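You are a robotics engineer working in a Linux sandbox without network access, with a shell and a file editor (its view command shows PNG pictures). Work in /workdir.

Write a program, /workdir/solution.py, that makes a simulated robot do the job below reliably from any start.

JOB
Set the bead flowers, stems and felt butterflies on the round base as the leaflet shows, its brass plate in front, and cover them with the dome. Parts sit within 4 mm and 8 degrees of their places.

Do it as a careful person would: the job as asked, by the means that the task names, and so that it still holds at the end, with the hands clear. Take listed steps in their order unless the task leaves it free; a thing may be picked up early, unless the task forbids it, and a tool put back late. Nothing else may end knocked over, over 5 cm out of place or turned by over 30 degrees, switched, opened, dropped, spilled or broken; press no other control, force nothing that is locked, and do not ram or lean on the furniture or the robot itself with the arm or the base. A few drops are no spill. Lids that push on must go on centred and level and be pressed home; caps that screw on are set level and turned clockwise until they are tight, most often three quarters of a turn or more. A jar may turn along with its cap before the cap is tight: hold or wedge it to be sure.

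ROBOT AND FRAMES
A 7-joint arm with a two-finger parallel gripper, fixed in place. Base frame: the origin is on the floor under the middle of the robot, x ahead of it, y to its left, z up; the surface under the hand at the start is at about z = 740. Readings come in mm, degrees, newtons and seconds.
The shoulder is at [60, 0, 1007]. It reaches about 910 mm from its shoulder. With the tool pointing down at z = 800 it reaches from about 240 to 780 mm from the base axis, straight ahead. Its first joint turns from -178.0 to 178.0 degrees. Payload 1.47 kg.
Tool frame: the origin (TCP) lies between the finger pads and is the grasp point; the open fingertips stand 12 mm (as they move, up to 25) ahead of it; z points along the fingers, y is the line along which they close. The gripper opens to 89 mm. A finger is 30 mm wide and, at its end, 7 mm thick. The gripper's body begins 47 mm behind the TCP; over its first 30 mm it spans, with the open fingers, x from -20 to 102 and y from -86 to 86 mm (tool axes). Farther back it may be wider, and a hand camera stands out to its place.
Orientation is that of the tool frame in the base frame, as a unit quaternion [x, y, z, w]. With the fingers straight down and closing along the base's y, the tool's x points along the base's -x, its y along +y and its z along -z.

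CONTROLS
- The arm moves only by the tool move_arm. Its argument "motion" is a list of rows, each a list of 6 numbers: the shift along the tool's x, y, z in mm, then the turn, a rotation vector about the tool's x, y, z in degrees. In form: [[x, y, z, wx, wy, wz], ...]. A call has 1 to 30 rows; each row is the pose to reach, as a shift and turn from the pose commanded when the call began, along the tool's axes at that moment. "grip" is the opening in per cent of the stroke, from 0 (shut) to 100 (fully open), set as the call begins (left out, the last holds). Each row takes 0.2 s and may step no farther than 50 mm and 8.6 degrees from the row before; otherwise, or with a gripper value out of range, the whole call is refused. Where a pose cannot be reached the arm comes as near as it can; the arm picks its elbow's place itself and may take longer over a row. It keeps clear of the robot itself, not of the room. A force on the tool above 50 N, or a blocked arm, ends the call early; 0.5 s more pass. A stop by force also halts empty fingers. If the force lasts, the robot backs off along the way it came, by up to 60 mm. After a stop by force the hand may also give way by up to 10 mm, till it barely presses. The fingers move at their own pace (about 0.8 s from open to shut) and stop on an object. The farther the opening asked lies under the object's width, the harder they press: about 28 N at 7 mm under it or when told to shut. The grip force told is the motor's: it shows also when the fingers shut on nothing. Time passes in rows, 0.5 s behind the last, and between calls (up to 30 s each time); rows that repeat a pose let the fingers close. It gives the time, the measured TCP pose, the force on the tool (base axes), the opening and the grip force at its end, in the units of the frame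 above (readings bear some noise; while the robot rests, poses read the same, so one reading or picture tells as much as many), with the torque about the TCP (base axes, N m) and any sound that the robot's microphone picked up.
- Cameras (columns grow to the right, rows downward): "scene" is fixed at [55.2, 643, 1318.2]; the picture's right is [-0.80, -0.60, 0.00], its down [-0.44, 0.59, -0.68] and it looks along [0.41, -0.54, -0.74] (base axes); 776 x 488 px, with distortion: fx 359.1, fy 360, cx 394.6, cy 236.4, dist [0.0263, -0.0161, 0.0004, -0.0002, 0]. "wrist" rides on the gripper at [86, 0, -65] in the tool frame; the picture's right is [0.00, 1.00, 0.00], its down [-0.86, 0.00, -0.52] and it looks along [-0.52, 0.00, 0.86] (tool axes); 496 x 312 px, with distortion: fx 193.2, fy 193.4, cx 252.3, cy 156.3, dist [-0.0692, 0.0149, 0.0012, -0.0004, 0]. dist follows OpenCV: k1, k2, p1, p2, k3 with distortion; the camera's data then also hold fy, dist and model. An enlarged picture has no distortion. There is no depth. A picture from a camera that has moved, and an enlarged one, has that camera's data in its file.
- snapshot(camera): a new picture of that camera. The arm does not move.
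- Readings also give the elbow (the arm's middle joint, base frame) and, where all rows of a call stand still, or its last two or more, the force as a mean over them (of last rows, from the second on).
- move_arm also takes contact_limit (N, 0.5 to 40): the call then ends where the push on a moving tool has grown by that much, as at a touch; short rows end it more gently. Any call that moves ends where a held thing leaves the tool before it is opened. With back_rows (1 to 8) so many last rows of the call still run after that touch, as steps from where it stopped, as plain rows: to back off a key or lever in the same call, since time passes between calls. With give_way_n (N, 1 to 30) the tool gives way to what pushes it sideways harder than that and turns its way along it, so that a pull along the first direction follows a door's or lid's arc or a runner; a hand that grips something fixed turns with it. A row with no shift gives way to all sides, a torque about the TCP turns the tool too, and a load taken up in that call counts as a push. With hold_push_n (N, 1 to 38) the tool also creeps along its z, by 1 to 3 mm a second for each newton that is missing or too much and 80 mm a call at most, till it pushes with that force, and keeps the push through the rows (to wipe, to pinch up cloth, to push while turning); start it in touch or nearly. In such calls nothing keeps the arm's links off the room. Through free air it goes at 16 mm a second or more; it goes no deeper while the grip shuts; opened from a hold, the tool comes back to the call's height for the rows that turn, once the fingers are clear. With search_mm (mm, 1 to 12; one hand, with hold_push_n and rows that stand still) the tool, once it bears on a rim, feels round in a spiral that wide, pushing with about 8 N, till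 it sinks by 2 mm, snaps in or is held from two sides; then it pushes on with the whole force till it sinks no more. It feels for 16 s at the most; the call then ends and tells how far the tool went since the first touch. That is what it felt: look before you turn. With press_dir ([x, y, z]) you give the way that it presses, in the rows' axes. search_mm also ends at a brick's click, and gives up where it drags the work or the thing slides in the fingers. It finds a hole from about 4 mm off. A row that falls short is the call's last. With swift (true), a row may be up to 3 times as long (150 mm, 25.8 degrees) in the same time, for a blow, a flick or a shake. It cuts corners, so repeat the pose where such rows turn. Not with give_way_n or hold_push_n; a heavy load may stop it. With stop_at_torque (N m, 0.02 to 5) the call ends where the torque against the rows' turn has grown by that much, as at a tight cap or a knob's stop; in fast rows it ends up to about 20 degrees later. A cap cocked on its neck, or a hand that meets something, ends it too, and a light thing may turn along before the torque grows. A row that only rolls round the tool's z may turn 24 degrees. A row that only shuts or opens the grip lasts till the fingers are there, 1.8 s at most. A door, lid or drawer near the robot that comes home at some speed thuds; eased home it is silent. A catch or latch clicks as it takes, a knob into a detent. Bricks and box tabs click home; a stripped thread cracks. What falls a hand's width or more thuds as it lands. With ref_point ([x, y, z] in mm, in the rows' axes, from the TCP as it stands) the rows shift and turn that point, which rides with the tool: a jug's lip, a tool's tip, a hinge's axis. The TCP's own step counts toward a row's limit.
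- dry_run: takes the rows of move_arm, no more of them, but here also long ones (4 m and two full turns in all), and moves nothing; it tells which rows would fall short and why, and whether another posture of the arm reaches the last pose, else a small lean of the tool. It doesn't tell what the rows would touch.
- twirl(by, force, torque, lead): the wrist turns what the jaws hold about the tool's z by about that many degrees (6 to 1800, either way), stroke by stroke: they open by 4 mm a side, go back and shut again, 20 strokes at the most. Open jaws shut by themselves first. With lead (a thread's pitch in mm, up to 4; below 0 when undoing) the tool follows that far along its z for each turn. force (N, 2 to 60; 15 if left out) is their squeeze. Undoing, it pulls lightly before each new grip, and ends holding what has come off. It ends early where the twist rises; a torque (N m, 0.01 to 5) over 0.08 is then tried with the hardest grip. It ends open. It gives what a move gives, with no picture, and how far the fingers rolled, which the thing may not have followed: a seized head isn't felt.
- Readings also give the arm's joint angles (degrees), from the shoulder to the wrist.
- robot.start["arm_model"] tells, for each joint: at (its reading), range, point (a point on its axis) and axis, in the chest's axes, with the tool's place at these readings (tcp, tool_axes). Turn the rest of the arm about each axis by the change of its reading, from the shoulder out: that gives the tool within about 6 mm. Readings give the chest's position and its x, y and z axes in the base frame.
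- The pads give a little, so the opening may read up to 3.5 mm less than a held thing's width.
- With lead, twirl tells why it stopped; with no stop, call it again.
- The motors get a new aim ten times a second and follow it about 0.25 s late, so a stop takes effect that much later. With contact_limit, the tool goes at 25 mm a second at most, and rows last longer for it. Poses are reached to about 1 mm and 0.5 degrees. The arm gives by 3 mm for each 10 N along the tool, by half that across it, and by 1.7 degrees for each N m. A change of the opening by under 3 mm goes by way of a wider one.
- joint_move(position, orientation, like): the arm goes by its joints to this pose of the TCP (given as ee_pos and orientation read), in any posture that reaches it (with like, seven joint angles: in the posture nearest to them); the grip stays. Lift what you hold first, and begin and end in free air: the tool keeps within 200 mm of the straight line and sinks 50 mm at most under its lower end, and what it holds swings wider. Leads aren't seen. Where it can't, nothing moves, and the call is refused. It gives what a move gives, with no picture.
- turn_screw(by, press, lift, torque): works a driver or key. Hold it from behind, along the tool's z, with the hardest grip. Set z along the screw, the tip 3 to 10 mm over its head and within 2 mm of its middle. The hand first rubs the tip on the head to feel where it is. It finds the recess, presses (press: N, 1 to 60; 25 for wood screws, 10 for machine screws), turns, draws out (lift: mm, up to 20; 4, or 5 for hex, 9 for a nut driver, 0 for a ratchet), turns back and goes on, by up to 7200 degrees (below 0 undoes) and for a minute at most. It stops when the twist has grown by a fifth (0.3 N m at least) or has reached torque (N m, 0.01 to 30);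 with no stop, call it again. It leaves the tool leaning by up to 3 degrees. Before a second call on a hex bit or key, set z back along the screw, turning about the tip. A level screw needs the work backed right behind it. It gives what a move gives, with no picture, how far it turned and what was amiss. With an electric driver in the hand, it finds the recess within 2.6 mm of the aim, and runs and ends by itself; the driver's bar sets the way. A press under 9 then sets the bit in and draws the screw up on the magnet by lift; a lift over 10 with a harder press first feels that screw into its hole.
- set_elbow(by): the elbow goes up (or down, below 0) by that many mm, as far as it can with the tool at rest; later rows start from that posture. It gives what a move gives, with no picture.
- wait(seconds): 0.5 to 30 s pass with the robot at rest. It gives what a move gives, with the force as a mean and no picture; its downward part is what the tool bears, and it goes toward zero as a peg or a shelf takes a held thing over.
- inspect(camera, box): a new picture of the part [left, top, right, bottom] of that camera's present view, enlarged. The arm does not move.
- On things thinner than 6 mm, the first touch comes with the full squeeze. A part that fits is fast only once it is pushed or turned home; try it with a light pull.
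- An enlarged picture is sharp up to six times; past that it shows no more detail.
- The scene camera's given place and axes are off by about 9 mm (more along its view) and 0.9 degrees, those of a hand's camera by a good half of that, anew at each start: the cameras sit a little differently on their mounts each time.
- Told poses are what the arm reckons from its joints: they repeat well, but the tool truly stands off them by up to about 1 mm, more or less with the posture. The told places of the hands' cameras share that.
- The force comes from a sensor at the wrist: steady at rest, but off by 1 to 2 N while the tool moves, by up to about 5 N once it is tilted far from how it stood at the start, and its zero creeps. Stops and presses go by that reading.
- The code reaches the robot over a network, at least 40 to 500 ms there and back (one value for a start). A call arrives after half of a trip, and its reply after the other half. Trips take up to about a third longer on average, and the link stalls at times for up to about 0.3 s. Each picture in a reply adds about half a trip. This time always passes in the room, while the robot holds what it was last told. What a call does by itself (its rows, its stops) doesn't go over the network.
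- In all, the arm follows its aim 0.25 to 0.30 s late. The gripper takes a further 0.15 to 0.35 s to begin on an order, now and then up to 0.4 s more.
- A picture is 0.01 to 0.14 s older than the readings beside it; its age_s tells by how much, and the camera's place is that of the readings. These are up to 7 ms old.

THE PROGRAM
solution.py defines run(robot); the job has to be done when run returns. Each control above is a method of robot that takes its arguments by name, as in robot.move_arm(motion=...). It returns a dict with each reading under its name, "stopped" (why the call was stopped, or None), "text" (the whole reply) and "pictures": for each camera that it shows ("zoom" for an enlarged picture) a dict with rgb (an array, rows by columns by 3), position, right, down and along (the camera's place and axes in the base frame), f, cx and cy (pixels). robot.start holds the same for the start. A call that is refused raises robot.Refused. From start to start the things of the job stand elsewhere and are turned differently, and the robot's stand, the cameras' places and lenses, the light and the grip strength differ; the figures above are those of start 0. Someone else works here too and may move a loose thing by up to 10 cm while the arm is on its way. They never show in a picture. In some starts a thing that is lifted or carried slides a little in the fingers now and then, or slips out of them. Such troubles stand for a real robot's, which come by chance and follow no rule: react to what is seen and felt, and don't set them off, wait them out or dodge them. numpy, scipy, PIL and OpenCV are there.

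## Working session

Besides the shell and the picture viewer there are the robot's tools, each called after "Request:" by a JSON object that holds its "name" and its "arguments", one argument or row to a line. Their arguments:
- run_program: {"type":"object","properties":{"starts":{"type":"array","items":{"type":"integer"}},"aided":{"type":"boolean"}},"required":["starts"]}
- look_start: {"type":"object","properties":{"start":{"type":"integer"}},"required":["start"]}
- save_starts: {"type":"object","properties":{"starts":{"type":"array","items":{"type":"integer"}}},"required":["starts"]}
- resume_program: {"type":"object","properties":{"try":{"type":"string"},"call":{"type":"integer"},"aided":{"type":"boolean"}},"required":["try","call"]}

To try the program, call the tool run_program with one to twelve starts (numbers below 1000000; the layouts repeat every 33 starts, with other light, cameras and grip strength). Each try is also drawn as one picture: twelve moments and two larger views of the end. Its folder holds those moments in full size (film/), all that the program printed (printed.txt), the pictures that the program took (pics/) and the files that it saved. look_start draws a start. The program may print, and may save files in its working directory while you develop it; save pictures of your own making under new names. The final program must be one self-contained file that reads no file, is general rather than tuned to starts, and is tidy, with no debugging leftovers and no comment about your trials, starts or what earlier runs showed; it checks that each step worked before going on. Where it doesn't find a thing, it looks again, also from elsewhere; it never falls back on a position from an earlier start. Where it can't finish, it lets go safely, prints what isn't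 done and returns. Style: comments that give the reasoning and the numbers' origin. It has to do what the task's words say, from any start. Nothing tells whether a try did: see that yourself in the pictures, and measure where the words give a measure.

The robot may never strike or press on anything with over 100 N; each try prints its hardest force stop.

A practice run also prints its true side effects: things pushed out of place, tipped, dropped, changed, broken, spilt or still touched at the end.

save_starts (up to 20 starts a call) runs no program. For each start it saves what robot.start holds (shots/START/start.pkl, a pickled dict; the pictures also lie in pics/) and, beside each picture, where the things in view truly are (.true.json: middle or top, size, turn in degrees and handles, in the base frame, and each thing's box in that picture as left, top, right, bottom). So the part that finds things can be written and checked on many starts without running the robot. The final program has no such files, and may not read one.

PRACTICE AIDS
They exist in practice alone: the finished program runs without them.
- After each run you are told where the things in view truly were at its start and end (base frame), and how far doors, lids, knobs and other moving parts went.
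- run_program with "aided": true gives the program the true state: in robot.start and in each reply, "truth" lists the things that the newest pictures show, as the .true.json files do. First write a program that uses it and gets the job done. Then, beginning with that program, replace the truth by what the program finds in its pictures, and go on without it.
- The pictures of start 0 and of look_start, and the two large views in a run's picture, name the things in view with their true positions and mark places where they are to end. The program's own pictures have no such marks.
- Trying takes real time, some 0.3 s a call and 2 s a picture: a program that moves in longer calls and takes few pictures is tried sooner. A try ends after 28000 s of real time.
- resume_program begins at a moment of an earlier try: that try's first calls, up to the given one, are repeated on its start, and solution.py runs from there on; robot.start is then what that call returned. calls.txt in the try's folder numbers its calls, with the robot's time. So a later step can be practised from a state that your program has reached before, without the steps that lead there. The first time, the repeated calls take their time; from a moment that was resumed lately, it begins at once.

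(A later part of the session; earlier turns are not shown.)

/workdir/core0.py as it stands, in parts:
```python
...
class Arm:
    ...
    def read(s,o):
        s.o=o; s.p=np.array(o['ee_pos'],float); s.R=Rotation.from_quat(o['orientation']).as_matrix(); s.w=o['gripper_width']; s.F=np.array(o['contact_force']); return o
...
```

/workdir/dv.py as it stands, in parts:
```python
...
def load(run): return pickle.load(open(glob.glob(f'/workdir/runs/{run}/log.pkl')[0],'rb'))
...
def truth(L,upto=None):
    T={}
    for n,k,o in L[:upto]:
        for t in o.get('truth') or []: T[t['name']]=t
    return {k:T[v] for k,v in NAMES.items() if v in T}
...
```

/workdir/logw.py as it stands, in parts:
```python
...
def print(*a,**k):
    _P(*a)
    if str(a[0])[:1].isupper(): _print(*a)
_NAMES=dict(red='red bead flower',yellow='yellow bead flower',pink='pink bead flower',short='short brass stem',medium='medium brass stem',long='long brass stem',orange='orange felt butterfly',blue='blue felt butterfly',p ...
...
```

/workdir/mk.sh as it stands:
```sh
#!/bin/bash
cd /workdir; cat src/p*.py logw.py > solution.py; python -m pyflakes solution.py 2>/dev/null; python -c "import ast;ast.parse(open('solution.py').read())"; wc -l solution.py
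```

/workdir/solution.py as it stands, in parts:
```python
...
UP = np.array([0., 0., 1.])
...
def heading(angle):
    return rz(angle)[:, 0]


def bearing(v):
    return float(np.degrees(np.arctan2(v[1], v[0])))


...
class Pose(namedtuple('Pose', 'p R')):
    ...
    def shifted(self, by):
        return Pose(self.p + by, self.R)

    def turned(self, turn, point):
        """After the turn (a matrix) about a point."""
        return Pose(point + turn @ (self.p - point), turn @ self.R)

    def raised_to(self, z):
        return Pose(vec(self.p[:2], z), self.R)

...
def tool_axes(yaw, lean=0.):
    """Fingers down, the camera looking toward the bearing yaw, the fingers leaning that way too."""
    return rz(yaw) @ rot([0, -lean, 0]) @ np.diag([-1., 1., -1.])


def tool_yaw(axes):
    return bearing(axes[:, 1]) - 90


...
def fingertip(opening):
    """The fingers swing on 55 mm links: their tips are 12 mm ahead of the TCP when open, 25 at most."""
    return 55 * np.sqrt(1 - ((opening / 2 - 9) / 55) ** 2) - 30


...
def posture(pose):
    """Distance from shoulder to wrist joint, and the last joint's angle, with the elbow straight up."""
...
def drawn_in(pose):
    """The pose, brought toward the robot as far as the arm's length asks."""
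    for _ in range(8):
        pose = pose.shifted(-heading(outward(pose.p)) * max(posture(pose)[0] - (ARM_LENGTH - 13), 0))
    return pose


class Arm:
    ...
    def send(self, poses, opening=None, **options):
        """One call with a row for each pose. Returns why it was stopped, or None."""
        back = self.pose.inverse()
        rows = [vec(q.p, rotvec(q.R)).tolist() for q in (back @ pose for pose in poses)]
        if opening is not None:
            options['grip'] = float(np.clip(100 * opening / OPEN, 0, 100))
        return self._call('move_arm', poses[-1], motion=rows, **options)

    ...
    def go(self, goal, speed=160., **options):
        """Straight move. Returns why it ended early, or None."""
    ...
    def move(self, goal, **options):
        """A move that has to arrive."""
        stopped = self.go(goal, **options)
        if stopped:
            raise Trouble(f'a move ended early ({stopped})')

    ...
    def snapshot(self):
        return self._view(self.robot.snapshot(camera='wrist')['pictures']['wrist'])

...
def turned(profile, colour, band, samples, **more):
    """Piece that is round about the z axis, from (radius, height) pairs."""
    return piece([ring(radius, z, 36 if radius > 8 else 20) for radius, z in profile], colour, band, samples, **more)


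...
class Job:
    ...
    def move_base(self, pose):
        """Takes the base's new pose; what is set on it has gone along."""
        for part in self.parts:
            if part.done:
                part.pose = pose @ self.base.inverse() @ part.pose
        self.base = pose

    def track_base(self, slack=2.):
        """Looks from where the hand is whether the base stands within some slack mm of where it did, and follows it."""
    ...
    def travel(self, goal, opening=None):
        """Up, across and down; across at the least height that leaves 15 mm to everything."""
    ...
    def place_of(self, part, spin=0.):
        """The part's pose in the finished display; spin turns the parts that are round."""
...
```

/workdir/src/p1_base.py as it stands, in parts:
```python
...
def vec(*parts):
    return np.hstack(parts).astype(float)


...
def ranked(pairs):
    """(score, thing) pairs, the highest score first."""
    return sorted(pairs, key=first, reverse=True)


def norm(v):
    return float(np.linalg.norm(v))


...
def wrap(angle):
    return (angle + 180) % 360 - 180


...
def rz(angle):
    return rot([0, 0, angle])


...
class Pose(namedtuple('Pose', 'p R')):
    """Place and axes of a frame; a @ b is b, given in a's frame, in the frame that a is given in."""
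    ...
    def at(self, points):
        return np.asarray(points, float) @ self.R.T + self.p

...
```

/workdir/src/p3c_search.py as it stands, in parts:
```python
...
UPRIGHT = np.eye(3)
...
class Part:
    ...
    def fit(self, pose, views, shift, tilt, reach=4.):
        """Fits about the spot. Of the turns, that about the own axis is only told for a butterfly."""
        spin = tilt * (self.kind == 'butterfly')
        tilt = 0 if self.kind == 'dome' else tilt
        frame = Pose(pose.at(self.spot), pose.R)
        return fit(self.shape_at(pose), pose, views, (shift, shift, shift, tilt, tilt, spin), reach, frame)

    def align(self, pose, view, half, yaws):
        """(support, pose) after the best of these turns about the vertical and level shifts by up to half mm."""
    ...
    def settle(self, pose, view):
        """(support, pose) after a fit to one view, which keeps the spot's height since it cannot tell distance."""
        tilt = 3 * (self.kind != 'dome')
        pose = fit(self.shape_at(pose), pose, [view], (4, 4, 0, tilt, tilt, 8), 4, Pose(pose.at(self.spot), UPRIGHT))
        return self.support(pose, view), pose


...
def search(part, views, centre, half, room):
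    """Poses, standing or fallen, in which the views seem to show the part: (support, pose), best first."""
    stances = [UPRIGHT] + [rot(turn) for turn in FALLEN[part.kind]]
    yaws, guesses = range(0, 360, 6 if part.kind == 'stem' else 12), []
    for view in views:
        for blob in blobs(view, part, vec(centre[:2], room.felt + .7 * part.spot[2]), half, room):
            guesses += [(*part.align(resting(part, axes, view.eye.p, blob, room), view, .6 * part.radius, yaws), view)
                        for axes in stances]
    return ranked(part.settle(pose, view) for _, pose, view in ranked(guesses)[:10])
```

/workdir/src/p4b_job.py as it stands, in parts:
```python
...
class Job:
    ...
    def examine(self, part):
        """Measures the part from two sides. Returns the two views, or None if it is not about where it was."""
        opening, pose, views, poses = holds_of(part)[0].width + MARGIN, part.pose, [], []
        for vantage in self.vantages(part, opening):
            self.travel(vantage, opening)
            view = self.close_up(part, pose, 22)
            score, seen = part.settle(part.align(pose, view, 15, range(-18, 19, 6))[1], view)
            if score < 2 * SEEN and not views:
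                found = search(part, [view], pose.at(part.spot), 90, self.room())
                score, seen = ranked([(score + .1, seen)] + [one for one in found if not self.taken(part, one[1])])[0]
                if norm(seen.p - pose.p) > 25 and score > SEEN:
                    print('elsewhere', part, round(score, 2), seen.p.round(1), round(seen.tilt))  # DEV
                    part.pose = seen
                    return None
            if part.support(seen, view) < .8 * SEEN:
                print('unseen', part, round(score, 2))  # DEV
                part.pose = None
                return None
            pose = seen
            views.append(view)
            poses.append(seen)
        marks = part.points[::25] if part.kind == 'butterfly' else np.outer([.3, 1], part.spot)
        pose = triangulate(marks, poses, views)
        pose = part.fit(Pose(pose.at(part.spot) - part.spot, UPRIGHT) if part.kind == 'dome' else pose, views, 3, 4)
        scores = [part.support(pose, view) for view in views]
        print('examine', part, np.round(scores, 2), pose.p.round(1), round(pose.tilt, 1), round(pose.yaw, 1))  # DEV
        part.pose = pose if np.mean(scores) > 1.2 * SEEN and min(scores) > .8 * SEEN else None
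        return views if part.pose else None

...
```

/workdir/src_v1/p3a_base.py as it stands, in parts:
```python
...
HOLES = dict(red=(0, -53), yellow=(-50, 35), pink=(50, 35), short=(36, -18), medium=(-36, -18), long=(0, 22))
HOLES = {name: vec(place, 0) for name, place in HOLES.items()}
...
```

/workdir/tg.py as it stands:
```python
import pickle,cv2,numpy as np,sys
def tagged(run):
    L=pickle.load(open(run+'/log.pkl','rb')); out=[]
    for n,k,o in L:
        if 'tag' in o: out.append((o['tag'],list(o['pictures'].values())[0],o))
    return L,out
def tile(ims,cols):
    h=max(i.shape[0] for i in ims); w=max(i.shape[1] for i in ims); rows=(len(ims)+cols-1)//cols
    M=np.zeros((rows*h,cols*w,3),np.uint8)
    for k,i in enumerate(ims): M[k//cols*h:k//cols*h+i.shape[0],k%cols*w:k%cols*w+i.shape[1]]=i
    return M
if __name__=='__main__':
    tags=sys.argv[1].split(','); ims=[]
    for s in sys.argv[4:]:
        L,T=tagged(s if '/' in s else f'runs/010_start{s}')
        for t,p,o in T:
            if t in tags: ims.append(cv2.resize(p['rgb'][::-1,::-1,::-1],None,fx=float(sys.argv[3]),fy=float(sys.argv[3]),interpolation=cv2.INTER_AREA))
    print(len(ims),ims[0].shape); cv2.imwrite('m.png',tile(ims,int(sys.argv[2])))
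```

View /workdir/m.png

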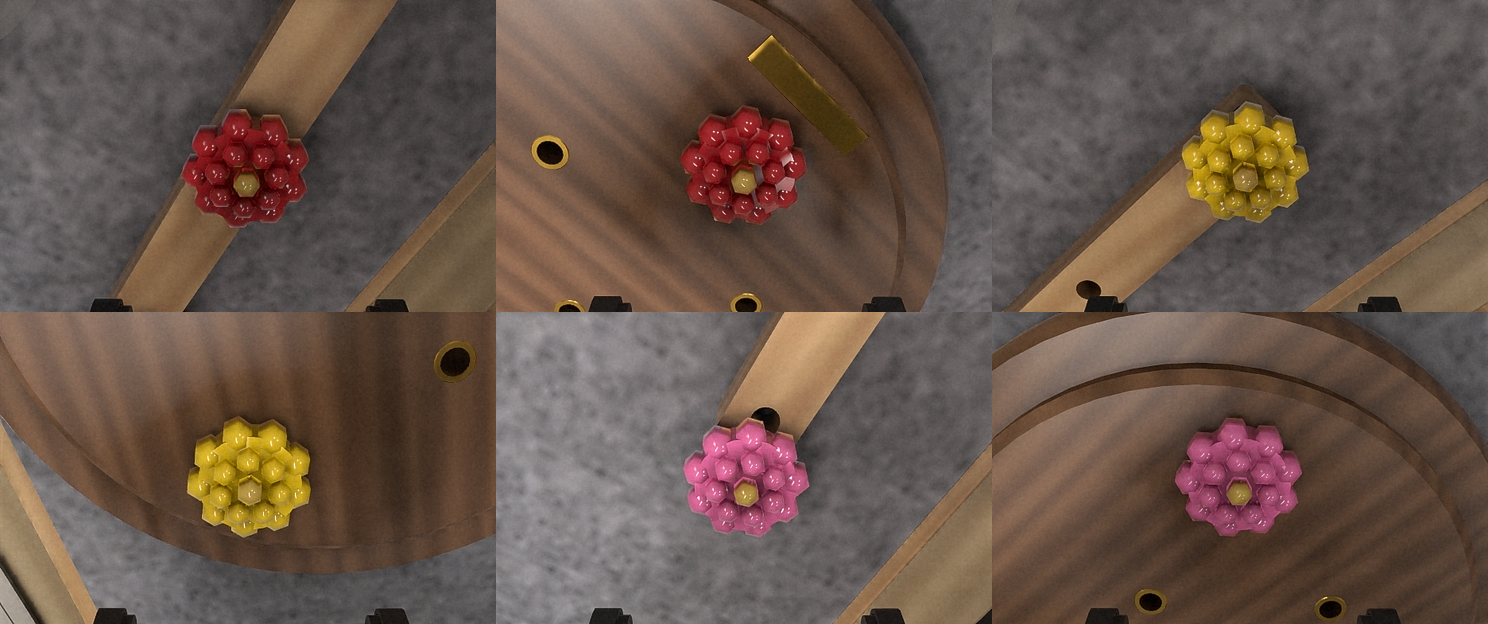

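```bash
cd /workdir && python - <<'E'
import re
def sub(f,a,b):
    s=open(f).read(); assert s.count(a)==1,(f,a,s.count(a)); open(f,'w').write(s.replace(a,b))
sub('src/p3c_search.py','''        spin = tilt * (self.kind == 'butterfly')
        tilt = 0 if self.kind == 'dome' else tilt
        frame = Pose(pose.at(self.spot), pose.R)
''','''        spin = tilt * (self.kind == 'butterfly')
        if self.kind in ('dome', 'flower') and pose.tilt < 15:
            # These right themselves, and their round heads tell no tilt.
            pose, tilt = Pose(pose.at(self.spot) - self.spot, UPRIGHT), 0
        frame = Pose(pose.at(self.spot), pose.R)
''')
sub('src/p4b_job.py','''        pose = part.fit(Pose(pose.at(part.spot) - part.spot, UPRIGHT) if part.kind == 'dome' else pose, views, 3, 4)
''','''        pose = part.fit(pose, views, 3, 4)
''')
sub('src/p3c_search.py','''    return ranked(part.settle(pose, view) for _, pose, view in ranked(guesses)[:10])
''','''    found = [part.settle(pose, view) for _, pose, view in ranked(guesses)[:10]]
    # From above, a fallen part may look much like a standing one; standing is the likelier.
    return ranked((score * (1 if pose.tilt < 15 else .9), pose) for score, pose in found)
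''')
E
./mk.sh; cat > ts.sh <<'E'
#!/bin/bash
# ts.sh run: only the unusual lines
cd /workdir/runs; for d in $1*; do echo "--- $d"; grep -E "^elsewhere|^Trouble|^unseen|^candidate|^refind|^check .* (0\.[6-9]|[1-9]\.?)[0-9]* \[|^enter .* [1-9] |^enter .* 0 [-0-3]|TEXT|Error|File|^turned|^put down|^Lean|^Not|^Done|^DROP" $d/trace.txt | cut -c1-170; done
E
chmod +x ts.sh; cat > tf.py <<'E'
"""tf.py run-prefix: true final errors, and things that moved"""
from dv import *
for r in sorted(glob.glob(f'/workdir/runs/{sys.argv[1]}*')):
    try: L=pickle.load(open(r+'/log.pkl','rb'))
    except Exception: continue
    T=truth(L)
    if 'base' not in T: continue
    b=Pose(vec(T['base']['centre'][:2],780),rz(T['base']['yaw'])); out=[f"turn {wrap(T['base']['yaw']-T['board']['yaw']):.0f}"]
    Z=dict(red=780,yellow=780,pink=780,short=790,medium=802,long=815,orange=822,blue=846,purple=871,dome=853)
    for k,z in Z.items():
        h=dict(orange='short',blue='medium',purple='long').get(k,k); t=T.get(k)
        if not t: out.append(k+' ?'); continue
        e=vec(t['centre'])-vec(b.at(HOLES.get(h,vec(0,0,0)))[:2],z)
        out.append(f"{k[:3]} {norm(e):.1f}/{t['tilt']}"+(f"/{wrap(t['yaw']-T['base']['yaw']):.0f}" if h!=k else ''))
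    print(r.split('/')[-1],*out,sep=' | ')
    last={}
    for c,(n,k,o) in enumerate(L):
        if 'ee_pos' in o: tcp=vec(o['ee_pos'])
        for t in o.get('truth') or []:
            p=vec(t['centre']); q=last.get(t['name'])
            if q is not None and norm(p-q[0])>8 and norm(p-tcp)>90 and abs(p[2]-q[0][2])<25: print('   moved',t['name'],'calls',q[1],c,q[0],p,'tilt',t['tilt'])
            last[t['name']]=(p,c)
E
python tf.py 014
```

```text
1779 solution.py
014_start1 | turn 0 | red 0.7/0 | yel 1.2/0 | pin 0.4/0 | sho 0.9/0 | med 0.3/0 | lon 0.7/0 | ora 0.9/0/0 | blu 0.3/0/0 | pur 0.7/0/0 | dom 1.0/0
014_start3 | turn 0 | red 0.7/0 | yel 0.4/0 | pin 0.4/0 | sho 0.3/0 | med 0.9/0 | lon 0.6/0 | ora 0.3/0/0 | blu 0.3/0/0 | pur 0.6/0/0 | dom 0.0/0
```

Request:
{"name": "run_program", "arguments": {
  "starts": [8,14,4,18],
  "aided": true
}}

```text
start 8: the program ran to its end; ended at 690 s after 359 calls; force stops 0; side effects: none; picture: runs/015_start8/film.png
truly, at the start (base frame, mm): round walnut base middle [387.0, 437.0, 765.0], turned -146.0 degrees; red bead flower middle [463.0, 195.0, 765.0], turned -45.0 degrees; yellow bead flower middle [509.0, 149.0, 765.0], turned -45.0 degrees; pink bead flower middle [417.0, 240.0, 765.0], turned -45.0 degrees; short brass stem middle [166.0, 491.0, 776.0], turned -45.0 degrees; orange felt butterfly middle [247.0, 693.0, 781.0], turned -45.0 degrees; medium brass stem middle [127.0, 530.0, 788.0], turned -45.0 degrees; blue felt butterfly middle [216.0, 576.0, 781.0], turned -45.0 degrees; long brass stem middle [205.0, 453.0, 800.0], turned -45.0 degrees; purple felt butterfly middle [329.0, 612.0, 781.0], turned -45.0 degrees; clear display dome middle [587.0, 283.0, 831.0],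 turned -45.0 degrees; grey bead board middle [378.0, 414.0, 757.0], turned -45.0 degrees; dome display leaflet middle [545.0, 646.0, 873.0], turned -43.0 degrees
truly, at the end (base frame, mm): round walnut base middle [386.0, 437.0, 765.0], turned -48.0 degrees; red bead flower middle [347.0, 401.0, 780.0], turned 91.0 degrees; yellow bead flower middle [379.0, 498.0, 780.0], turned 70.0 degrees; pink bead flower middle [446.0, 422.0, 780.0], turned 59.0 degrees; short brass stem middle [397.0, 398.0, 790.0], turned -78.0 degrees; orange felt butterfly middle [397.0, 398.0, 822.0], turned -48.0 degrees; blue felt butterfly middle [349.0, 452.0, 846.0], turned -49.0 degrees; long brass stem middle [402.0, 451.0, 815.0], turned -66.0 degrees; purple felt butterfly middle [403.0, 451.0, 871.0], turned -49.0 degrees; clear display dome middle [387.0, 437.0, 853.0], turned -33.0 degrees; grey bead board middle [378.0, 414.0, 757.0], turned -45.0 degrees; dome display leaflet middle [545.0, 646.0, 873.0], turned -43.0 degrees
Done: all parts are set and covered.

start 14: the program ran to its end; ended at 671 s after 386 calls; force stops 0; side effects: none; picture: runs/015_start14/film.png
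truly, at the start (base frame, mm): round walnut base middle [393.0, 375.0, 765.0], turned 137.0 degrees; red bead flower middle [499.0, 159.0, 765.0], turned -45.0 degrees; yellow bead flower middle [561.0, 103.0, 765.0], turned 85.0 degrees; pink bead flower middle [453.0, 205.0, 765.0], turned -45.0 degrees; short brass stem middle [205.0, 471.0, 776.0], turned 43.0 degrees; orange felt butterfly middle [283.0, 658.0, 781.0], turned -45.0 degrees; medium brass stem middle [163.0, 495.0, 788.0], turned -45.0 degrees; blue felt butterfly middle [251.0, 541.0, 781.0], turned -45.0 degrees; long brass stem middle [240.0, 417.0, 800.0], turned -45.0 degrees; purple felt butterfly middle [364.0, 576.0, 781.0], turned -45.0 degrees; clear display dome middle [622.0, 247.0, 831.0], turned -45.0 degrees; grey bead board middle [414.0, 378.0, 757.0], turned -45.0 degrees
truly, at the end (base frame, mm): round walnut base middle [400.0, 389.0, 765.0], turned 164.0 degrees; red bead flower middle [414.0, 440.0, 780.0], turned 13.0 degrees; yellow bead flower middle [439.0, 342.0, 780.0], turned 169.0 degrees; pink bead flower middle [342.0, 370.0, 780.0], turned -78.0 degrees; orange felt butterfly middle [369.0, 417.0, 822.0], turned 164.0 degrees; blue felt butterfly middle [440.0, 397.0, 846.0], turned 165.0 degrees; long brass stem middle [393.0, 368.0, 815.0], turned -63.0 degrees; purple felt butterfly middle [394.0, 368.0, 871.0], turned 164.0 degrees; clear display dome middle [400.0, 390.0, 853.0], turned -16.0 degrees; grey bead board middle [414.0, 378.0, 757.0], turned -45.0 degrees; dome display leaflet middle [625.0, 563.0, 873.0], turned -49.0 degrees
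Trouble: the fingers met something between the flowers
Trouble: the fingers met something between the flowers
Trouble: the fingers met something between the flowers
Not done: the base's plate in front

start 4: the program ran to its end; ended at 685 s after 418 calls; force stops 0; side effects: none; picture: runs/015_start4/film.png
truly, at the start (base frame, mm): round walnut base middle [399.0, 460.0, 765.0], turned 47.0 degrees; red bead flower middle [498.0, 230.0, 765.0], turned -45.0 degrees; yellow bead flower middle [544.0, 184.0, 765.0], turned -45.0 degrees; pink bead flower middle [453.0, 276.0, 765.0], turned -45.0 degrees; short brass stem middle [201.0, 527.0, 776.0], turned -45.0 degrees; orange felt butterfly middle [283.0, 728.0, 781.0], turned -45.0 degrees; medium brass stem middle [163.0, 566.0, 788.0], turned -45.0 degrees; blue felt butterfly middle [251.0, 612.0, 781.0], turned -45.0 degrees; long brass stem middle [240.0, 488.0, 800.0], turned -45.0 degrees; purple felt butterfly middle [364.0, 647.0, 781.0], turned -45.0 degrees; clear display dome middle [622.0, 318.0, 831.0], turned -45.0 degrees
truly, at the end (base frame, mm): round walnut base middle [404.0, 448.0, 765.0], turned 17.0 degrees; red bead flower middle [420.0, 398.0, 780.0], turned -41.0 degrees; yellow bead flower middle [346.0, 467.0, 780.0], turned 48.0 degrees; pink bead flower middle [442.0, 497.0, 780.0], turned -80.0 degrees; orange felt butterfly middle [444.0, 442.0, 822.0], turned 18.0 degrees; medium brass stem middle [375.0, 420.0, 802.0], turned -74.0 degrees; blue felt butterfly middle [375.0, 420.0, 846.0], turned 17.0 degrees; long brass stem middle [397.0, 470.0, 815.0], turned -60.0 degrees; purple felt butterfly middle [398.0, 470.0, 871.0], turned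 17.0 degrees; clear display dome middle [405.0, 449.0, 853.0], turned -28.0 degrees; grey bead board middle [414.0, 449.0, 757.0], turned -45.0 degrees; dome display leaflet middle [583.0, 661.0, 873.0], turned -46.0 degrees
Trouble: the fingers met something between the flowers
Trouble: the fingers met something between the flowers
Trouble: the fingers met something between the flowers
Trouble: the yellow flower is not in its seat
Trouble: the hand has no room to take the yellow flower
Trouble: the hand has no room to take the yellow flower
Trouble: the hand has no room to take the yellow flower
Trouble: the hand has no room to take the yellow flower
Trouble: the hand has no room to take the yellow flower
Trouble: the hand has no room to take the yellow flower
Not done: the yellow flower, the base's plate in front

start 18: the program ran to its end; ended at 744 s after 386 calls; force stops 0; side effects: none; picture: runs/015_start18/film.png
truly, at the start (base frame, mm): round walnut base middle [402.0, 462.0, 765.0], turned 50.0 degrees; red bead flower middle [498.0, 230.0, 765.0], turned -45.0 degrees; yellow bead flower middle [544.0, 184.0, 765.0], turned -45.0 degrees; pink bead flower middle [453.0, 276.0, 765.0], turned -45.0 degrees; short brass stem middle [201.0, 527.0, 776.0], turned -45.0 degrees; orange felt butterfly middle [283.0, 728.0, 781.0], turned -45.0 degrees; medium brass stem middle [163.0, 566.0, 788.0], turned -45.0 degrees; blue felt butterfly middle [251.0, 612.0, 781.0], turned -45.0 degrees; long brass stem middle [240.0, 488.0, 800.0], turned -45.0 degrees; purple felt butterfly middle [364.0, 647.0, 781.0], turned -45.0 degrees; clear display dome middle [622.0, 318.0, 831.0], turned -45.0 degrees
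truly, at the end (base frame, mm): round walnut base middle [408.0, 451.0, 765.0], turned 20.0 degrees; red bead flower middle [426.0, 402.0, 780.0], turned -54.0 degrees; yellow bead flower middle [349.0, 466.0, 780.0], turned 41.0 degrees; pink bead flower middle [443.0, 501.0, 780.0], turned -82.0 degrees; orange felt butterfly middle [448.0, 447.0, 822.0], turned 20.0 degrees; medium brass stem middle [380.0, 422.0, 802.0], turned -86.0 degrees; blue felt butterfly middle [380.0, 422.0, 846.0], turned 20.0 degrees; long brass stem middle [401.0, 471.0, 815.0], turned -74.0 degrees; purple felt butterfly middle [400.0, 472.0, 871.0], turned 20.0 degrees; clear display dome middle [409.0, 451.0, 853.0], turned -24.0 degrees; grey bead board middle [414.0, 449.0, 757.0], turned -45.0 degrees; dome display leaflet middle [586.0, 665.0, 873.0], turned -43.0 degrees
Trouble: the fingers met something between the flowers
Trouble: the fingers met something between the flowers
Trouble: the fingers met something between the flowers
Trouble: the hole is not seen where it should be
Not done: the base's plate in front
```

```bash
cd /workdir; python tf.py 015; for s in 8 14 4 18; do echo "--- $s"; awk '/== turn_base/{f=1} /== set_part/{f=0} f' runs/015_start$s/trace.txt | cut -c1-175 | head -48; done
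```

```text
015_start14 | turn -151 | red 0.6/0 | yel 0.7/0 | pin 0.9/0 | sho 0.4/0 | med 0.8/0 | lon 0.9/0 | ora 1.6/0/0 | blu 0.8/0/1 | pur 0.2/0/0 | dom 1.0/0
   moved red bead flower calls 115 116 [429. 414. 780.] [414. 440. 780.] tilt 0
015_start18 | turn 65 | red 0.8/0 | yel 0.8/0 | pin 0.0/0 | sho 0.6/0 | med 0.4/0 | lon 0.9/0 | ora 0.6/0/0 | blu 0.4/0/0 | pur 0.6/0/0 | dom 1.0/0
   moved red bead flower calls 114 115 [443. 427. 780.] [426. 402. 780.] tilt 0
015_start4 | turn 62 | red 0.8/0 | yel 0.2/0 | pin 1.0/0 | sho 0.8/0 | med 0.3/0 | lon 1.1/0 | ora 0.8/0/1 | blu 0.3/0/0 | pur 1.1/0/0 | dom 1.4/0
   moved red bead flower calls 114 115 [437. 423. 780.] [420. 398. 780.] tilt 0
015_start8 | turn -3 | red 0.7/0 | yel 0.6/0 | pin 1.4/0 | sho 0.4/0 | med 0.6/0 | lon 0.8/0 | ora 0.4/0/0 | blu 0.5/0/-1 | pur 1.0/0/-1 | dom 1.0/0
   moved pink bead flower calls 126 127 [438. 408. 780.] [446. 422. 780.] tilt 0
--- 8
== turn_base  after call 110
  [111] move 6 t=230.8 p=[402.8, 458.9, 819.5] F=[0.3, 0.2, -0.2] w=74.0 j=[26, 34, 32, 101, -22, 52, 47] grip=83.6 
  [112] move 7 t=233.0 p=[402.3, 459.2, 800.2] F=[0.3, 0.0, -0.3] w=74.0 j=[26, 36, 31, 102, -24, 49, 48] contact_limit=4 
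  [113] move 24 t=238.7 p=[383.4, 464.6, 802.1] F=[1.5, 1.0, 3.9] w=74.5 j=[19, 38, 42, 103, -32, 51, 5] contact_limit=15 
turned 45 [1.5 1.  3.9]
  [114] move 2 t=240.0 p=[382.7, 464.3, 799.4] F=[0.4, 0.2, -0.5] w=74.0 j=[20, 38, 41, 103, -31, 50, 9] 
  [115] move 6 t=242.2 p=[383.5, 464.0, 826.0] F=[0.3, 0.1, -0.3] w=74.0 j=[19, 35, 42, 103, -29, 53, 7] 
  [116] move 6 t=244.2 p=[366.4, 392.9, 889.9] F=[0.5, 0.2, -0.5] w=74.0 j=[4, 16, 51, 117, -16, 54, -2] 
  [117] pic
base 0.82 [-0.3 -0.7  0. ] -3.2
  [118] move 6 t=247.9 p=[384.0, 463.9, 820.0] F=[-0.1, -0.1, 0.2] w=74.0 j=[20, 36, 41, 103, -29, 52, 10] grip=83.6 
  [119] move 7 t=250.2 p=[384.3, 464.0, 800.6] F=[0.4, 0.2, -0.2] w=74.0 j=[21, 38, 40, 103, -30, 50, 11] contact_limit=4 
  [120] move 24 t=255.8 p=[366.4, 455.0, 801.5] F=[1.3, 0.6, 3.6] w=74.5 j=[12, 39, 50, 107, -38, 52, -32] contact_limit=15 
turned 45 [1.3 0.6 3.6]
  [121] move 2 t=257.1 p=[365.6, 453.5, 799.8] F=[0.2, 0.2, -0.3] w=74.0 j=[13, 39, 49, 108, -37, 51, -27] 
  [122] move 6 t=259.1 p=[366.2, 453.9, 825.9] F=[0.4, 0.2, -0.4] w=74.0 j=[12, 36, 51, 107, -35, 54, -29] 
  [123] move 6 t=261.2 p=[401.7, 389.1, 890.6] F=[0.1, 0.2, -0.3] w=74.0 j=[-4, 25, 59, 112, -25, 58, -42] 
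  [124] pic
base 0.82 [-2.7 -1.5  0. ] -3.2
  [125] move 6 t=264.2 p=[364.3, 453.9, 820.0] F=[0.1, 0.2, 0.0] w=74.0 j=[12, 37, 50, 107, -35, 54, -26] grip=83.6 
  [126] move 7 t=266.5 p=[364.8, 453.9, 800.3] F=[0.2, 0.3, -0.2] w=74.0 j=[13, 39, 49, 107, -37, 51, -25] contact_limit=4 
  [127] move 10 t=269.3 p=[360.8, 447.9, 802.3] F=[0.3, 0.6, 4.1] w=74.5 j=[10, 39, 53, 109, -40, 52, -45] contact_limit=15 
turned 17 [0.3 0.6 4.1]
  [128] move 2 t=270.6 p=[359.9, 446.9, 799.8] F=[0.3, 0.4, -0.3] w=74.0 j=[10, 39, 52, 110, -39, 51, -40] 
  [129] move 6 t=272.7 p=[360.0, 447.1, 826.0] F=[0.2, 0.2, -0.3] w=74.0 j=[9, 36, 54, 109, -36, 54, -42] 
  [130] move 6 t=274.7 p=[409.6, 394.4, 891.1] F=[0.2, 0.4, -0.1] w=74.0 j=[-5, 29, 62, 109, -29, 60, -53] 
  [131] pic
base 0.81 [2.6 0.5 0. ] -3.3
--- 14
== turn_base  after call 112
  [113] move 5 t=213.5 p=[369.1, 349.2, 845.7] F=[0.2, 0.1, 0.1] w=72.8 j=[29, 10, 20, 127, -4, 44, 48] grip=81.9 
  [114] move 2 t=214.9 p=[368.6, 348.4, 821.4] F=[-0.3, 0.0, 0.0] w=72.8 j=[30, 13, 19, 128, -6, 40, 49] 
  [115] move 7 t=217.0 p=[369.1, 349.2, 801.9] F=[0.2, 0.1, 0.1] w=72.8 j=[30, 15, 18, 129, -8, 37, 50] contact_limit=4 
  [116] move 24 t=222.5 p=[394.3, 338.8, 802.9] F=[-1.4, -4.0, 6.4] w=73.6 j=[21, 18, 25, 126, -12, 38, -1] contact_limit=15 
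turned 45 [-1.4 -4.   6.4]
  [117] move 2 t=223.6 p=[394.4, 339.6, 802.2] F=[0.6, -1.3, 2.2] w=72.8 j=[22, 18, 24, 126, -11, 38, 5] 
  [118] move 6 t=225.5 p=[393.9, 339.6, 826.0] F=[-0.1, 0.0, -0.2] w=72.8 j=[21, 14, 25, 126, -9, 42, 3] 
  [119] move 5 t=227.3 p=[360.7, 336.6, 890.8] F=[0.2, -0.4, -0.4] w=72.8 j=[21, 2, 28, 128, -2, 50, 0] 
  [120] pic
base 0.3 [-0.8  6.1 -0. ] 353.1
  [121] move 5 t=230.6 p=[390.0, 346.4, 821.3] F=[-0.1, 0.0, -0.5] w=72.8 j=[22, 15, 24, 126, -10, 41, 11] grip=81.9 
  [122] move 7 t=232.3 p=[390.7, 346.1, 811.2] F=[0.8, -0.3, 0.0] w=72.8 j=[23, 17, 24, 126, -10, 40, 11] contact_limit=4 stopped in row 5: the force on the tool changed by as
Trouble: the fingers met something between the flowers
== recover  after call 122
  [123] move 1 t=233.6 p=[389.7, 346.2, 811.2] F=[0.1, -0.1, 0.2] w=78.8 j=[23, 16, 24, 126, -10, 39, 12] grip=88.7 
  [124] move 7 t=235.7 p=[390.0, 346.3, 851.5] F=[0.0, -0.2, -0.4] w=78.8 j=[22, 12, 25, 124, -7, 45, 9] 
== turn_base  after call 124
  [125] move 2 t=238.3 p=[388.3, 346.4, 821.0] F=[0.5, -0.1, -0.1] w=72.8 j=[23, 15, 24, 126, -10, 40, 12] grip=81.9 
  [126] move 7 t=240.1 p=[389.4, 346.4, 811.8] F=[0.6, -0.5, 0.6] w=72.8 j=[23, 16, 24, 126, -11, 39, 12] contact_limit=4 stopped in row 5: the force on the tool changed by as
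Trouble: the fingers met something between the flowers
== recover  after call 126
  [127] move 1 t=241.4 p=[389.4, 346.4, 811.8] F=[0.5, -0.1, -0.2] w=78.8 j=[23, 16, 24, 126, -11, 39, 12] grip=88.7 
  [128] move 7 t=243.5 p=[389.0, 346.6, 851.7] F=[0.6, -0.3, -0.5] w=78.8 j=[22, 11, 25, 125, -7, 45, 10] 
== turn_base  after call 128
  [129] move 2 t=246.0 p=[388.9, 345.8, 821.2] F=[0.2, -0.1, -0.3] w=72.8 j=[22, 15, 24, 126, -9, 41, 11] grip=81.9 
  [130] move 7 t=247.8 p=[389.3, 346.1, 811.6] F=[0.8, -0.8, 0.4] w=72.8 j=[23, 17, 24, 126, -10, 40, 12] contact_limit=4 stopped in row 5: the force on the tool changed by as
Trouble: the fingers met something between the flowers
== recover  after call 130
  [131] move 1 t=249.1 p=[389.1, 346.1, 811.6] F=[0.5, -0.1, -0.1] w=78.8 j=[23, 16, 24, 126, -10, 40, 12] grip=88.7 
  [132] move 7 t=251.2 p=[389.1, 346.3, 851.4] F=[0.0, 0.2, -0.8] w=78.8 j=[22, 12, 25, 124, -7, 46, 9] 
--- 4
== turn_base  after call 112
  [113] move 4 t=193.8 p=[373.3, 483.5, 821.3] F=[0.4, 0.2, 1.3] w=72.8 j=[45, 30, 14, 101, -9, 49, 64] grip=81.9 
  [114] move 7 t=195.9 p=[373.4, 483.8, 801.3] F=[0.3, -0.2, 0.4] w=72.8 j=[45, 33, 13, 102, -10, 47, 64] contact_limit=4 
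  [115] move 24 t=201.3 p=[396.1, 496.9, 803.2] F=[-2.0, 3.4, 5.4] w=73.2 j=[53, 36, 4, 95, -2, 49, 108] contact_limit=15 
turned -45 [-2.   3.4  5.4]
  [116] move 2 t=202.3 p=[397.9, 494.9, 801.2] F=[0.7, 2.5, 1.7] w=72.8 j=[52, 36, 4, 95, -3, 50, 103] 
  [117] move 6 t=204.1 p=[398.1, 494.9, 826.0] F=[0.7, -0.2, 0.8] w=72.8 j=[52, 34, 4, 94, -3, 53, 103] 
  [118] move 5 t=205.8 p=[362.6, 494.6, 891.1] F=[0.4, 0.0, 0.6] w=72.8 j=[54, 25, 6, 96, -3, 59, 106] 
  [119] pic
base 0.3 [-2.1 -3.4 -0. ] 6.0
  [120] move 5 t=208.5 p=[391.8, 490.7, 821.4] F=[0.6, 0.0, 0.7] w=72.8 j=[51, 33, 6, 96, -4, 51, 98] grip=81.9 
  [121] move 7 t=210.3 p=[392.0, 491.1, 811.7] F=[0.3, -0.2, 0.9] w=72.8 j=[51, 34, 5, 97, -4, 50, 98] contact_limit=4 stopped in row 6: the force on the tool changed by as mu
Trouble: the fingers met something between the flowers
== recover  after call 121
  [122] move 1 t=211.5 p=[391.9, 491.1, 811.7] F=[0.5, 0.2, 0.3] w=78.7 j=[52, 34, 5, 97, -4, 50, 98] grip=88.7 
  [123] move 7 t=213.5 p=[391.5, 490.7, 852.0] F=[0.1, -0.2, 0.4] w=78.7 j=[52, 30, 5, 96, -4, 54, 98] 
== turn_base  after call 123
  [124] move 2 t=216.0 p=[391.3, 490.5, 821.4] F=[0.5, 0.0, 0.3] w=72.8 j=[52, 32, 5, 97, -4, 50, 98] grip=81.9 
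  [125] move 7 t=217.6 p=[391.7, 490.4, 812.1] F=[0.3, -0.2, 1.2] w=73.2 j=[52, 34, 5, 97, -4, 50, 98] contact_limit=4 stopped in row 5: the force on the tool changed by as mu
Trouble: the fingers met something between the flowers
== recover  after call 125
  [126] move 1 t=218.8 p=[391.7, 490.3, 812.1] F=[0.3, -0.2, 0.7] w=78.7 j=[52, 33, 5, 97, -4, 49, 98] grip=89.2 
  [127] move 7 t=220.8 p=[391.3, 489.9, 852.2] F=[0.1, -0.4, 0.3] w=78.7 j=[52, 30, 5, 96, -4, 54, 98] 
== turn_base  after call 127
  [128] move 2 t=223.3 p=[391.5, 490.2, 820.8] F=[0.3, -0.2, 0.2] w=73.2 j=[52, 32, 5, 97, -4, 50, 98] grip=81.9 
  [129] move 7 t=224.9 p=[392.0, 490.3, 812.2] F=[0.6, -0.2, 1.6] w=73.2 j=[52, 33, 5, 97, -4, 49, 98] contact_limit=4 stopped in row 5: the force on the tool changed by as mu
Trouble: the fingers met something between the flowers
== recover  after call 129
  [130] move 1 t=225.9 p=[391.8, 490.5, 812.1] F=[0.3, -0.1, 0.1] w=79.0 j=[52, 33, 5, 97, -4, 49, 98] grip=89.2 
  [131] move 7 t=227.9 p=[391.6, 490.2, 852.4] F=[0.2, 0.2, 0.0] w=79.0 j=[51, 30, 5, 96, -3, 54, 98] 
--- 18
== turn_base  after call 112
  [113] move 4 t=218.6 p=[375.1, 484.5, 820.4] F=[-0.3, 0.0, 0.3] w=72.8 j=[45, 31, 14, 100, -9, 50, 60] grip=81.9 
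  [114] move 7 t=220.7 p=[375.9, 484.7, 800.0] F=[-0.2, 0.4, 0.3] w=72.8 j=[45, 33, 13, 101, -10, 47, 60] contact_limit=4 
  [115] move 24 t=226.3 p=[398.3, 499.3, 802.3] F=[-2.6, 3.4, 4.4] w=73.1 j=[53, 37, 3, 94, -2, 50, 105] contact_limit=15 
turned -45 [-2.6  3.4  4.4]
  [116] move 2 t=227.5 p=[400.0, 497.0, 800.8] F=[0.8, 2.2, 1.3] w=72.8 j=[52, 36, 4, 94, -4, 50, 100] 
  [117] move 6 t=229.5 p=[399.1, 496.9, 825.3] F=[-0.2, 0.2, 0.1] w=72.8 j=[52, 34, 4, 93, -3, 53, 100] 
  [118] move 5 t=231.3 p=[363.9, 495.4, 890.1] F=[-0.1, 0.3, 0.4] w=72.8 j=[54, 26, 5, 96, -3, 59, 102] 
  [119] pic
base 0.32 [-1.1 -4.6 -0. ] 6.8
  [120] move 5 t=234.4 p=[394.0, 491.8, 819.6] F=[-0.4, 0.3, 0.4] w=72.8 j=[51, 33, 6, 96, -4, 50, 93] grip=81.9 
  [121] move 7 t=236.2 p=[393.9, 491.7, 811.4] F=[-0.1, 0.3, 1.2] w=72.8 j=[51, 34, 5, 96, -4, 50, 93] contact_limit=4 stopped in row 5: the force on the tool changed by as mu
Trouble: the fingers met something between the flowers
== recover  after call 121
  [122] move 1 t=237.4 p=[393.8, 491.6, 811.3] F=[0.0, 0.4, 0.4] w=78.9 j=[51, 34, 5, 96, -4, 50, 93] grip=88.7 
  [123] move 7 t=239.5 p=[393.7, 491.3, 851.3] F=[-0.5, 0.1, 0.3] w=78.9 j=[51, 30, 6, 95, -3, 54, 93] 
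== turn_base  after call 123
  [124] move 2 t=242.1 p=[393.7, 491.6, 820.4] F=[-0.2, 0.2, 0.3] w=72.4 j=[51, 33, 5, 96, -4, 51, 93] grip=81.9 
  [125] move 7 t=243.9 p=[393.7, 491.7, 811.3] F=[-0.1, 0.0, 1.5] w=72.8 j=[51, 34, 5, 96, -4, 50, 93] contact_limit=4 stopped in row 5: the force on the tool changed by as mu
Trouble: the fingers met something between the flowers
== recover  after call 125
  [126] move 1 t=245.1 p=[393.6, 491.6, 811.1] F=[-0.3, 0.4, 0.4] w=78.9 j=[51, 34, 5, 96, -4, 50, 93] grip=88.7 
  [127] move 7 t=247.3 p=[393.6, 491.5, 851.6] F=[-0.4, 0.2, 0.3] w=78.9 j=[51, 31, 6, 95, -3, 55, 93] 
== turn_base  after call 127
  [128] move 2 t=250.0 p=[393.8, 491.8, 820.2] F=[0.0, 0.3, 0.3] w=72.8 j=[52, 33, 5, 96, -4, 51, 94] grip=81.9 
  [129] move 7 t=251.8 p=[394.2, 492.4, 811.3] F=[-0.2, 0.3, 1.1] w=72.8 j=[52, 34, 5, 96, -4, 50, 94] contact_limit=4 stopped in row 5: the force on the tool changed by as mu
Trouble: the fingers met something between the flowers
== recover  after call 129
  [130] move 1 t=253.1 p=[394.1, 492.3, 811.2] F=[-0.3, 0.2, 0.3] w=78.9 j=[52, 34, 5, 96, -4, 50, 94] grip=88.7 
  [131] move 7 t=255.3 p=[394.2, 491.9, 851.2] F=[-0.5, 0.1, 0.3] w=78.9 j=[52, 31, 5, 94, -4, 55, 93] 
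```

```bash
cd /workdir && grep -B22 -A12 "is not in its seat" runs/015_start4/trace.txt | grep -v "^  \[" | cut -c1-150; echo ------; grep -B30 -A3 "hole is not seen" runs/015_start18/trace.txt | grep -v "^  \[" | cut -c1-150; ./ts.sh 015 | grep -v "Trouble\|turned"; grep -h "^base" runs/01[45]*/trace.txt | awk '{print $2}' | sort -n | head -30 | tr '\n' ' '
```

```text
examine the purple butterfly [0.86 0.82] [397.7 470.8 854.7] 0.0 17.2
base 0.69 [ 0.4 -0.6  0. ] -0.3
check the purple butterfly 0.43 [-0.5  1.1  1.3] [ 0.6 -0.7  0.1]
== review  after call 337
base 0.66 [0.  0.3 0. ] -0.4
review the red flower [0.72, 0.78] 0.14
review the yellow flower [0.06, 0.03] 0.78
examine the yellow flower [0.98 0.99] [345.4 467.2 765.9] 0.0 0.0
base 0.71 [1.4 0.7 0. ] -0.5
check the yellow flower 0.84 [-2.6 -1.9  0.9] [-0. -0.  0.]
Trouble: the yellow flower is not in its seat
== recover  after call 348
== set_part the yellow flower after call 350
examine the yellow flower [0.98 0.98] [345.6 466.8 765.7] 0.0 -0.0
plan the yellow flower inf
Trouble: the hand has no room to take the yellow flower
== recover  after call 354
------
Trouble: the fingers met something between the flowers
== recover  after call 129
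== set_part the short stem after call 131
examine the short stem [0.71 0.7 ] [200.3 527.  750. ] 0.9 0.5
plan the short stem 2.0
grip the short stem 13.4 yaw -180 lean 0 own -1 [-0.  0. 20.]
beside the short stem 0.82 [-0.05  0.04 -0.29] 0.8
held the short stem 0.83 moved [-0.46  0.14 -0.5 ] rot [0.4 0.8 0. ]
base 0.32 [ 0.3 -0.7 -0. ] 1.0
held the short stem 0.84 moved [ 0.07 -0.1   0.05] rot [-0.1 -0.1 -0. ]
Trouble: the hole is not seen where it should be
== recover  after call 148
--- 015_start14
refind 0.78 [400.9 390.1 780.8] 164
check the long stem 1.02 [2.5 2.8 1.7] [-2.3  1.4  0. ]
enter the blue butterfly 0 1.28 [0.3 0.2 0.6]
enter the blue butterfly 1 5.0 [0.4 0.2 0.3]
check the purple butterfly 1.02 [-1.4 -3.8  0.3] [ 1.5 -0.2  0.5]
Not done: the base's plate in front
--- 015_start18
put down the short stem [202. 639. 753.] 60
check the purple butterfly 1.38 [-2.   5.2  0. ] [-2.6 -0.9  0.5]
Not done: the base's plate in front
--- 015_start4
refind 0.82 [404.5 448.1 781. ] 18
check the long stem 1.08 [-1.3 -3.8  1.6] [ 2.  -1.1  0. ]
enter the purple butterfly 0 1.54 [-0.2  0.4  1.2]
enter the purple butterfly 1 5.0 [0.3 0.  0.6]
check the yellow flower 0.84 [-2.6 -1.9  0.9] [-0. -0.  0.]
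Not done: the yellow flower, the base's plate in front
--- 015_start8
check the blue butterfly 0.99 [ 3.5  1.8 -0.4] [-0.3  2.7 -0.2]
enter the purple butterfly 0 1.29 [-0.4  0.1  0.2]
enter the purple butterfly 1 5.0 [-0.6  0.3 -0.3]
Done: all parts are set and covered.
0.23 0.3 0.3 0.3 0.32 0.32 0.42 0.51 0.53 0.55 0.55 0.57 0.57 0.58 0.59 0.59 0.6 0.63 0.63 0.64 0.66 0.66 0.66 0.66 0.67 0.68 0.69 0.69 0.7 0.7 
```

```bash
cd /workdir && cat > exp1.py <<'E'


def _true_base(job):
    o=job.robot.L[-1][2]
    T={t['name']:t for t in o['truth']}
    t=T['round walnut base']; return Pose(vec(t['centre'][:2],job.base.p[2]),rz(t['yaw'])),T
def _work(self):
    arm=self.arm; F=self.parts[:3]
    for (i,j,way,tip,wider) in [(1,2,-1,2.5,0),(1,2,1,1.0,0),(1,2,-1,1.0,3),(1,2,1,1.0,-3),(0,1,-1,1.0,0),(0,2,1,1.0,0)]:
        self.travel(drawn_in(Pose(self.base.p+110*UP+50*heading(tool_yaw(arm.pose.R)),arm.pose.R)))
        arm.snapshot(); self.move_base(_true_base(self)[0]); self.track_base()
        opts=[]
        for pair in ((F[i],F[j]),(F[j],F[i])):
            one, other = (self.place_of(flower).raised_to(self.base.p[2]).p for flower in pair)
            middle, half, beside = (one + other) / 2, norm(one - other) / 2, 15 + 15.2
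            opening = 2 * (np.sqrt(half ** 2 - beside ** 2) - 3.5)+wider
            yaw = bearing(one - other) - 90 - way * np.degrees(np.arcsin(beside / half))
            touch = Pose(middle + (fingertip(opening) + tip) * UP, tool_axes(yaw))
            opts.append((abs(posture(touch)[1]),touch))
        touch=min(opts,key=first)[1]; c=self.base.p.copy(); y0=self.base.yaw
        s=touch.turned(rz(-6*way),middle)
        self.travel(s.shifted(20*UP),opening); arm.go(s,speed=20,contact_limit=4)
        print('exp',i,j,way,tip,wider)
        for a in range(0,36,5):
            arm.send([touch.turned(rz(way*x),c) for x in (a-2.5,a)],contact_limit=15)
            b,T=_true_base(self); o=self.robot.L[-1][2]
            print('exp  ',a,'turn',round(wrap(b.yaw-y0)*way,1),'shift(tool)',((b.p-c)@arm.pose.R)[:2].round(1),'F(tool)',(arm.force@arm.pose.R).round(1),'T',o['wrist_torque'],o['gripper_width'],[(T[_NAMES[F[k].name]]['tilt'],T[_NAMES[F[k].name]]['foot_top_z'][0]) for k in (i,j) if _NAMES[F[k].name] in T])
        arm.move(arm.pose.turned(rz(-6*way),arm.pose.p)); arm.move(arm.pose.shifted(25*UP),speed=40)
    return []
Job.work=_work
E
cat src/p*.py logw.py exp1.py > solution.py; echo "015_start4 112" > resume.txt
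```

```text
(no output)
```

Request:
{"name": "resume_program", "arguments": {
  "try": "015_start4",
  "call": 112,
  "aided": true
}}

```text
start 4: the program crashed; ended at 226 s after 30 calls; force stops 0; side effects: dome base is still touched; picture: runs/016_start4/film.png
truly, at the start (base frame, mm): round walnut base middle [399.0, 460.0, 765.0], turned 47.0 degrees; red bead flower middle [498.0, 230.0, 765.0], turned -45.0 degrees; yellow bead flower middle [544.0, 184.0, 765.0], turned -45.0 degrees; pink bead flower middle [453.0, 276.0, 765.0], turned -45.0 degrees; short brass stem middle [201.0, 527.0, 776.0], turned -45.0 degrees; orange felt butterfly middle [283.0, 728.0, 781.0], turned -45.0 degrees; medium brass stem middle [163.0, 566.0, 788.0], turned -45.0 degrees; blue felt butterfly middle [251.0, 612.0, 781.0], turned -45.0 degrees; long brass stem middle [240.0, 488.0, 800.0], turned -45.0 degrees; purple felt butterfly middle [364.0, 647.0, 781.0], turned -45.0 degrees; clear display dome middle [622.0, 318.0, 831.0], turned -45.0 degrees
truly, at the end (base frame, mm): round walnut base middle [405.0, 453.0, 765.0], turned 42.0 degrees; red bead flower middle [440.0, 414.0, 780.0], turned -18.0 degrees; yellow bead flower middle [344.0, 446.0, 780.0], turned 51.0 degrees; pink bead flower middle [419.0, 513.0, 780.0], turned -85.0 degrees; short brass stem middle [201.0, 527.0, 776.0], turned -45.0 degrees; orange felt butterfly middle [283.0, 728.0, 781.0], turned -45.0 degrees; medium brass stem middle [163.0, 566.0, 788.0], turned -45.0 degrees; blue felt butterfly middle [251.0, 612.0, 781.0], turned -45.0 degrees; long brass stem middle [240.0, 488.0, 800.0], turned -45.0 degrees; purple felt butterfly middle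 [364.0, 647.0, 781.0], turned -45.0 degrees; clear display dome middle [622.0, 318.0, 831.0], turned -45.0 degrees; grey bead board middle [414.0, 449.0, 757.0], turned -45.0 degrees; dome display leaflet middle [583.0, 661.0, 873.0], turned -46.0 degrees
Traceback (most recent call last):
  File "solution.py", line 1777, in run
    try: _run(r)
         ~~~~^^^
  File "solution.py", line 1696, in run
    left = Job(robot).work()
  File "solution.py", line 1807, in _work
    arm.move(arm.pose.turned(rz(-6*way),arm.pose.p)); arm.move(arm.pose.shifted(25*UP),speed=40)
    ~~~~~~~~^^^^^^^^^^^^^^^^^^^^^^^^^^^^^^^^^^^^^^^^
  File "solution.py", line 300, in move
    raise Trouble(f'a move ended early ({stopped})')
<run_path>.Trouble: a move ended early (it fell short)
```

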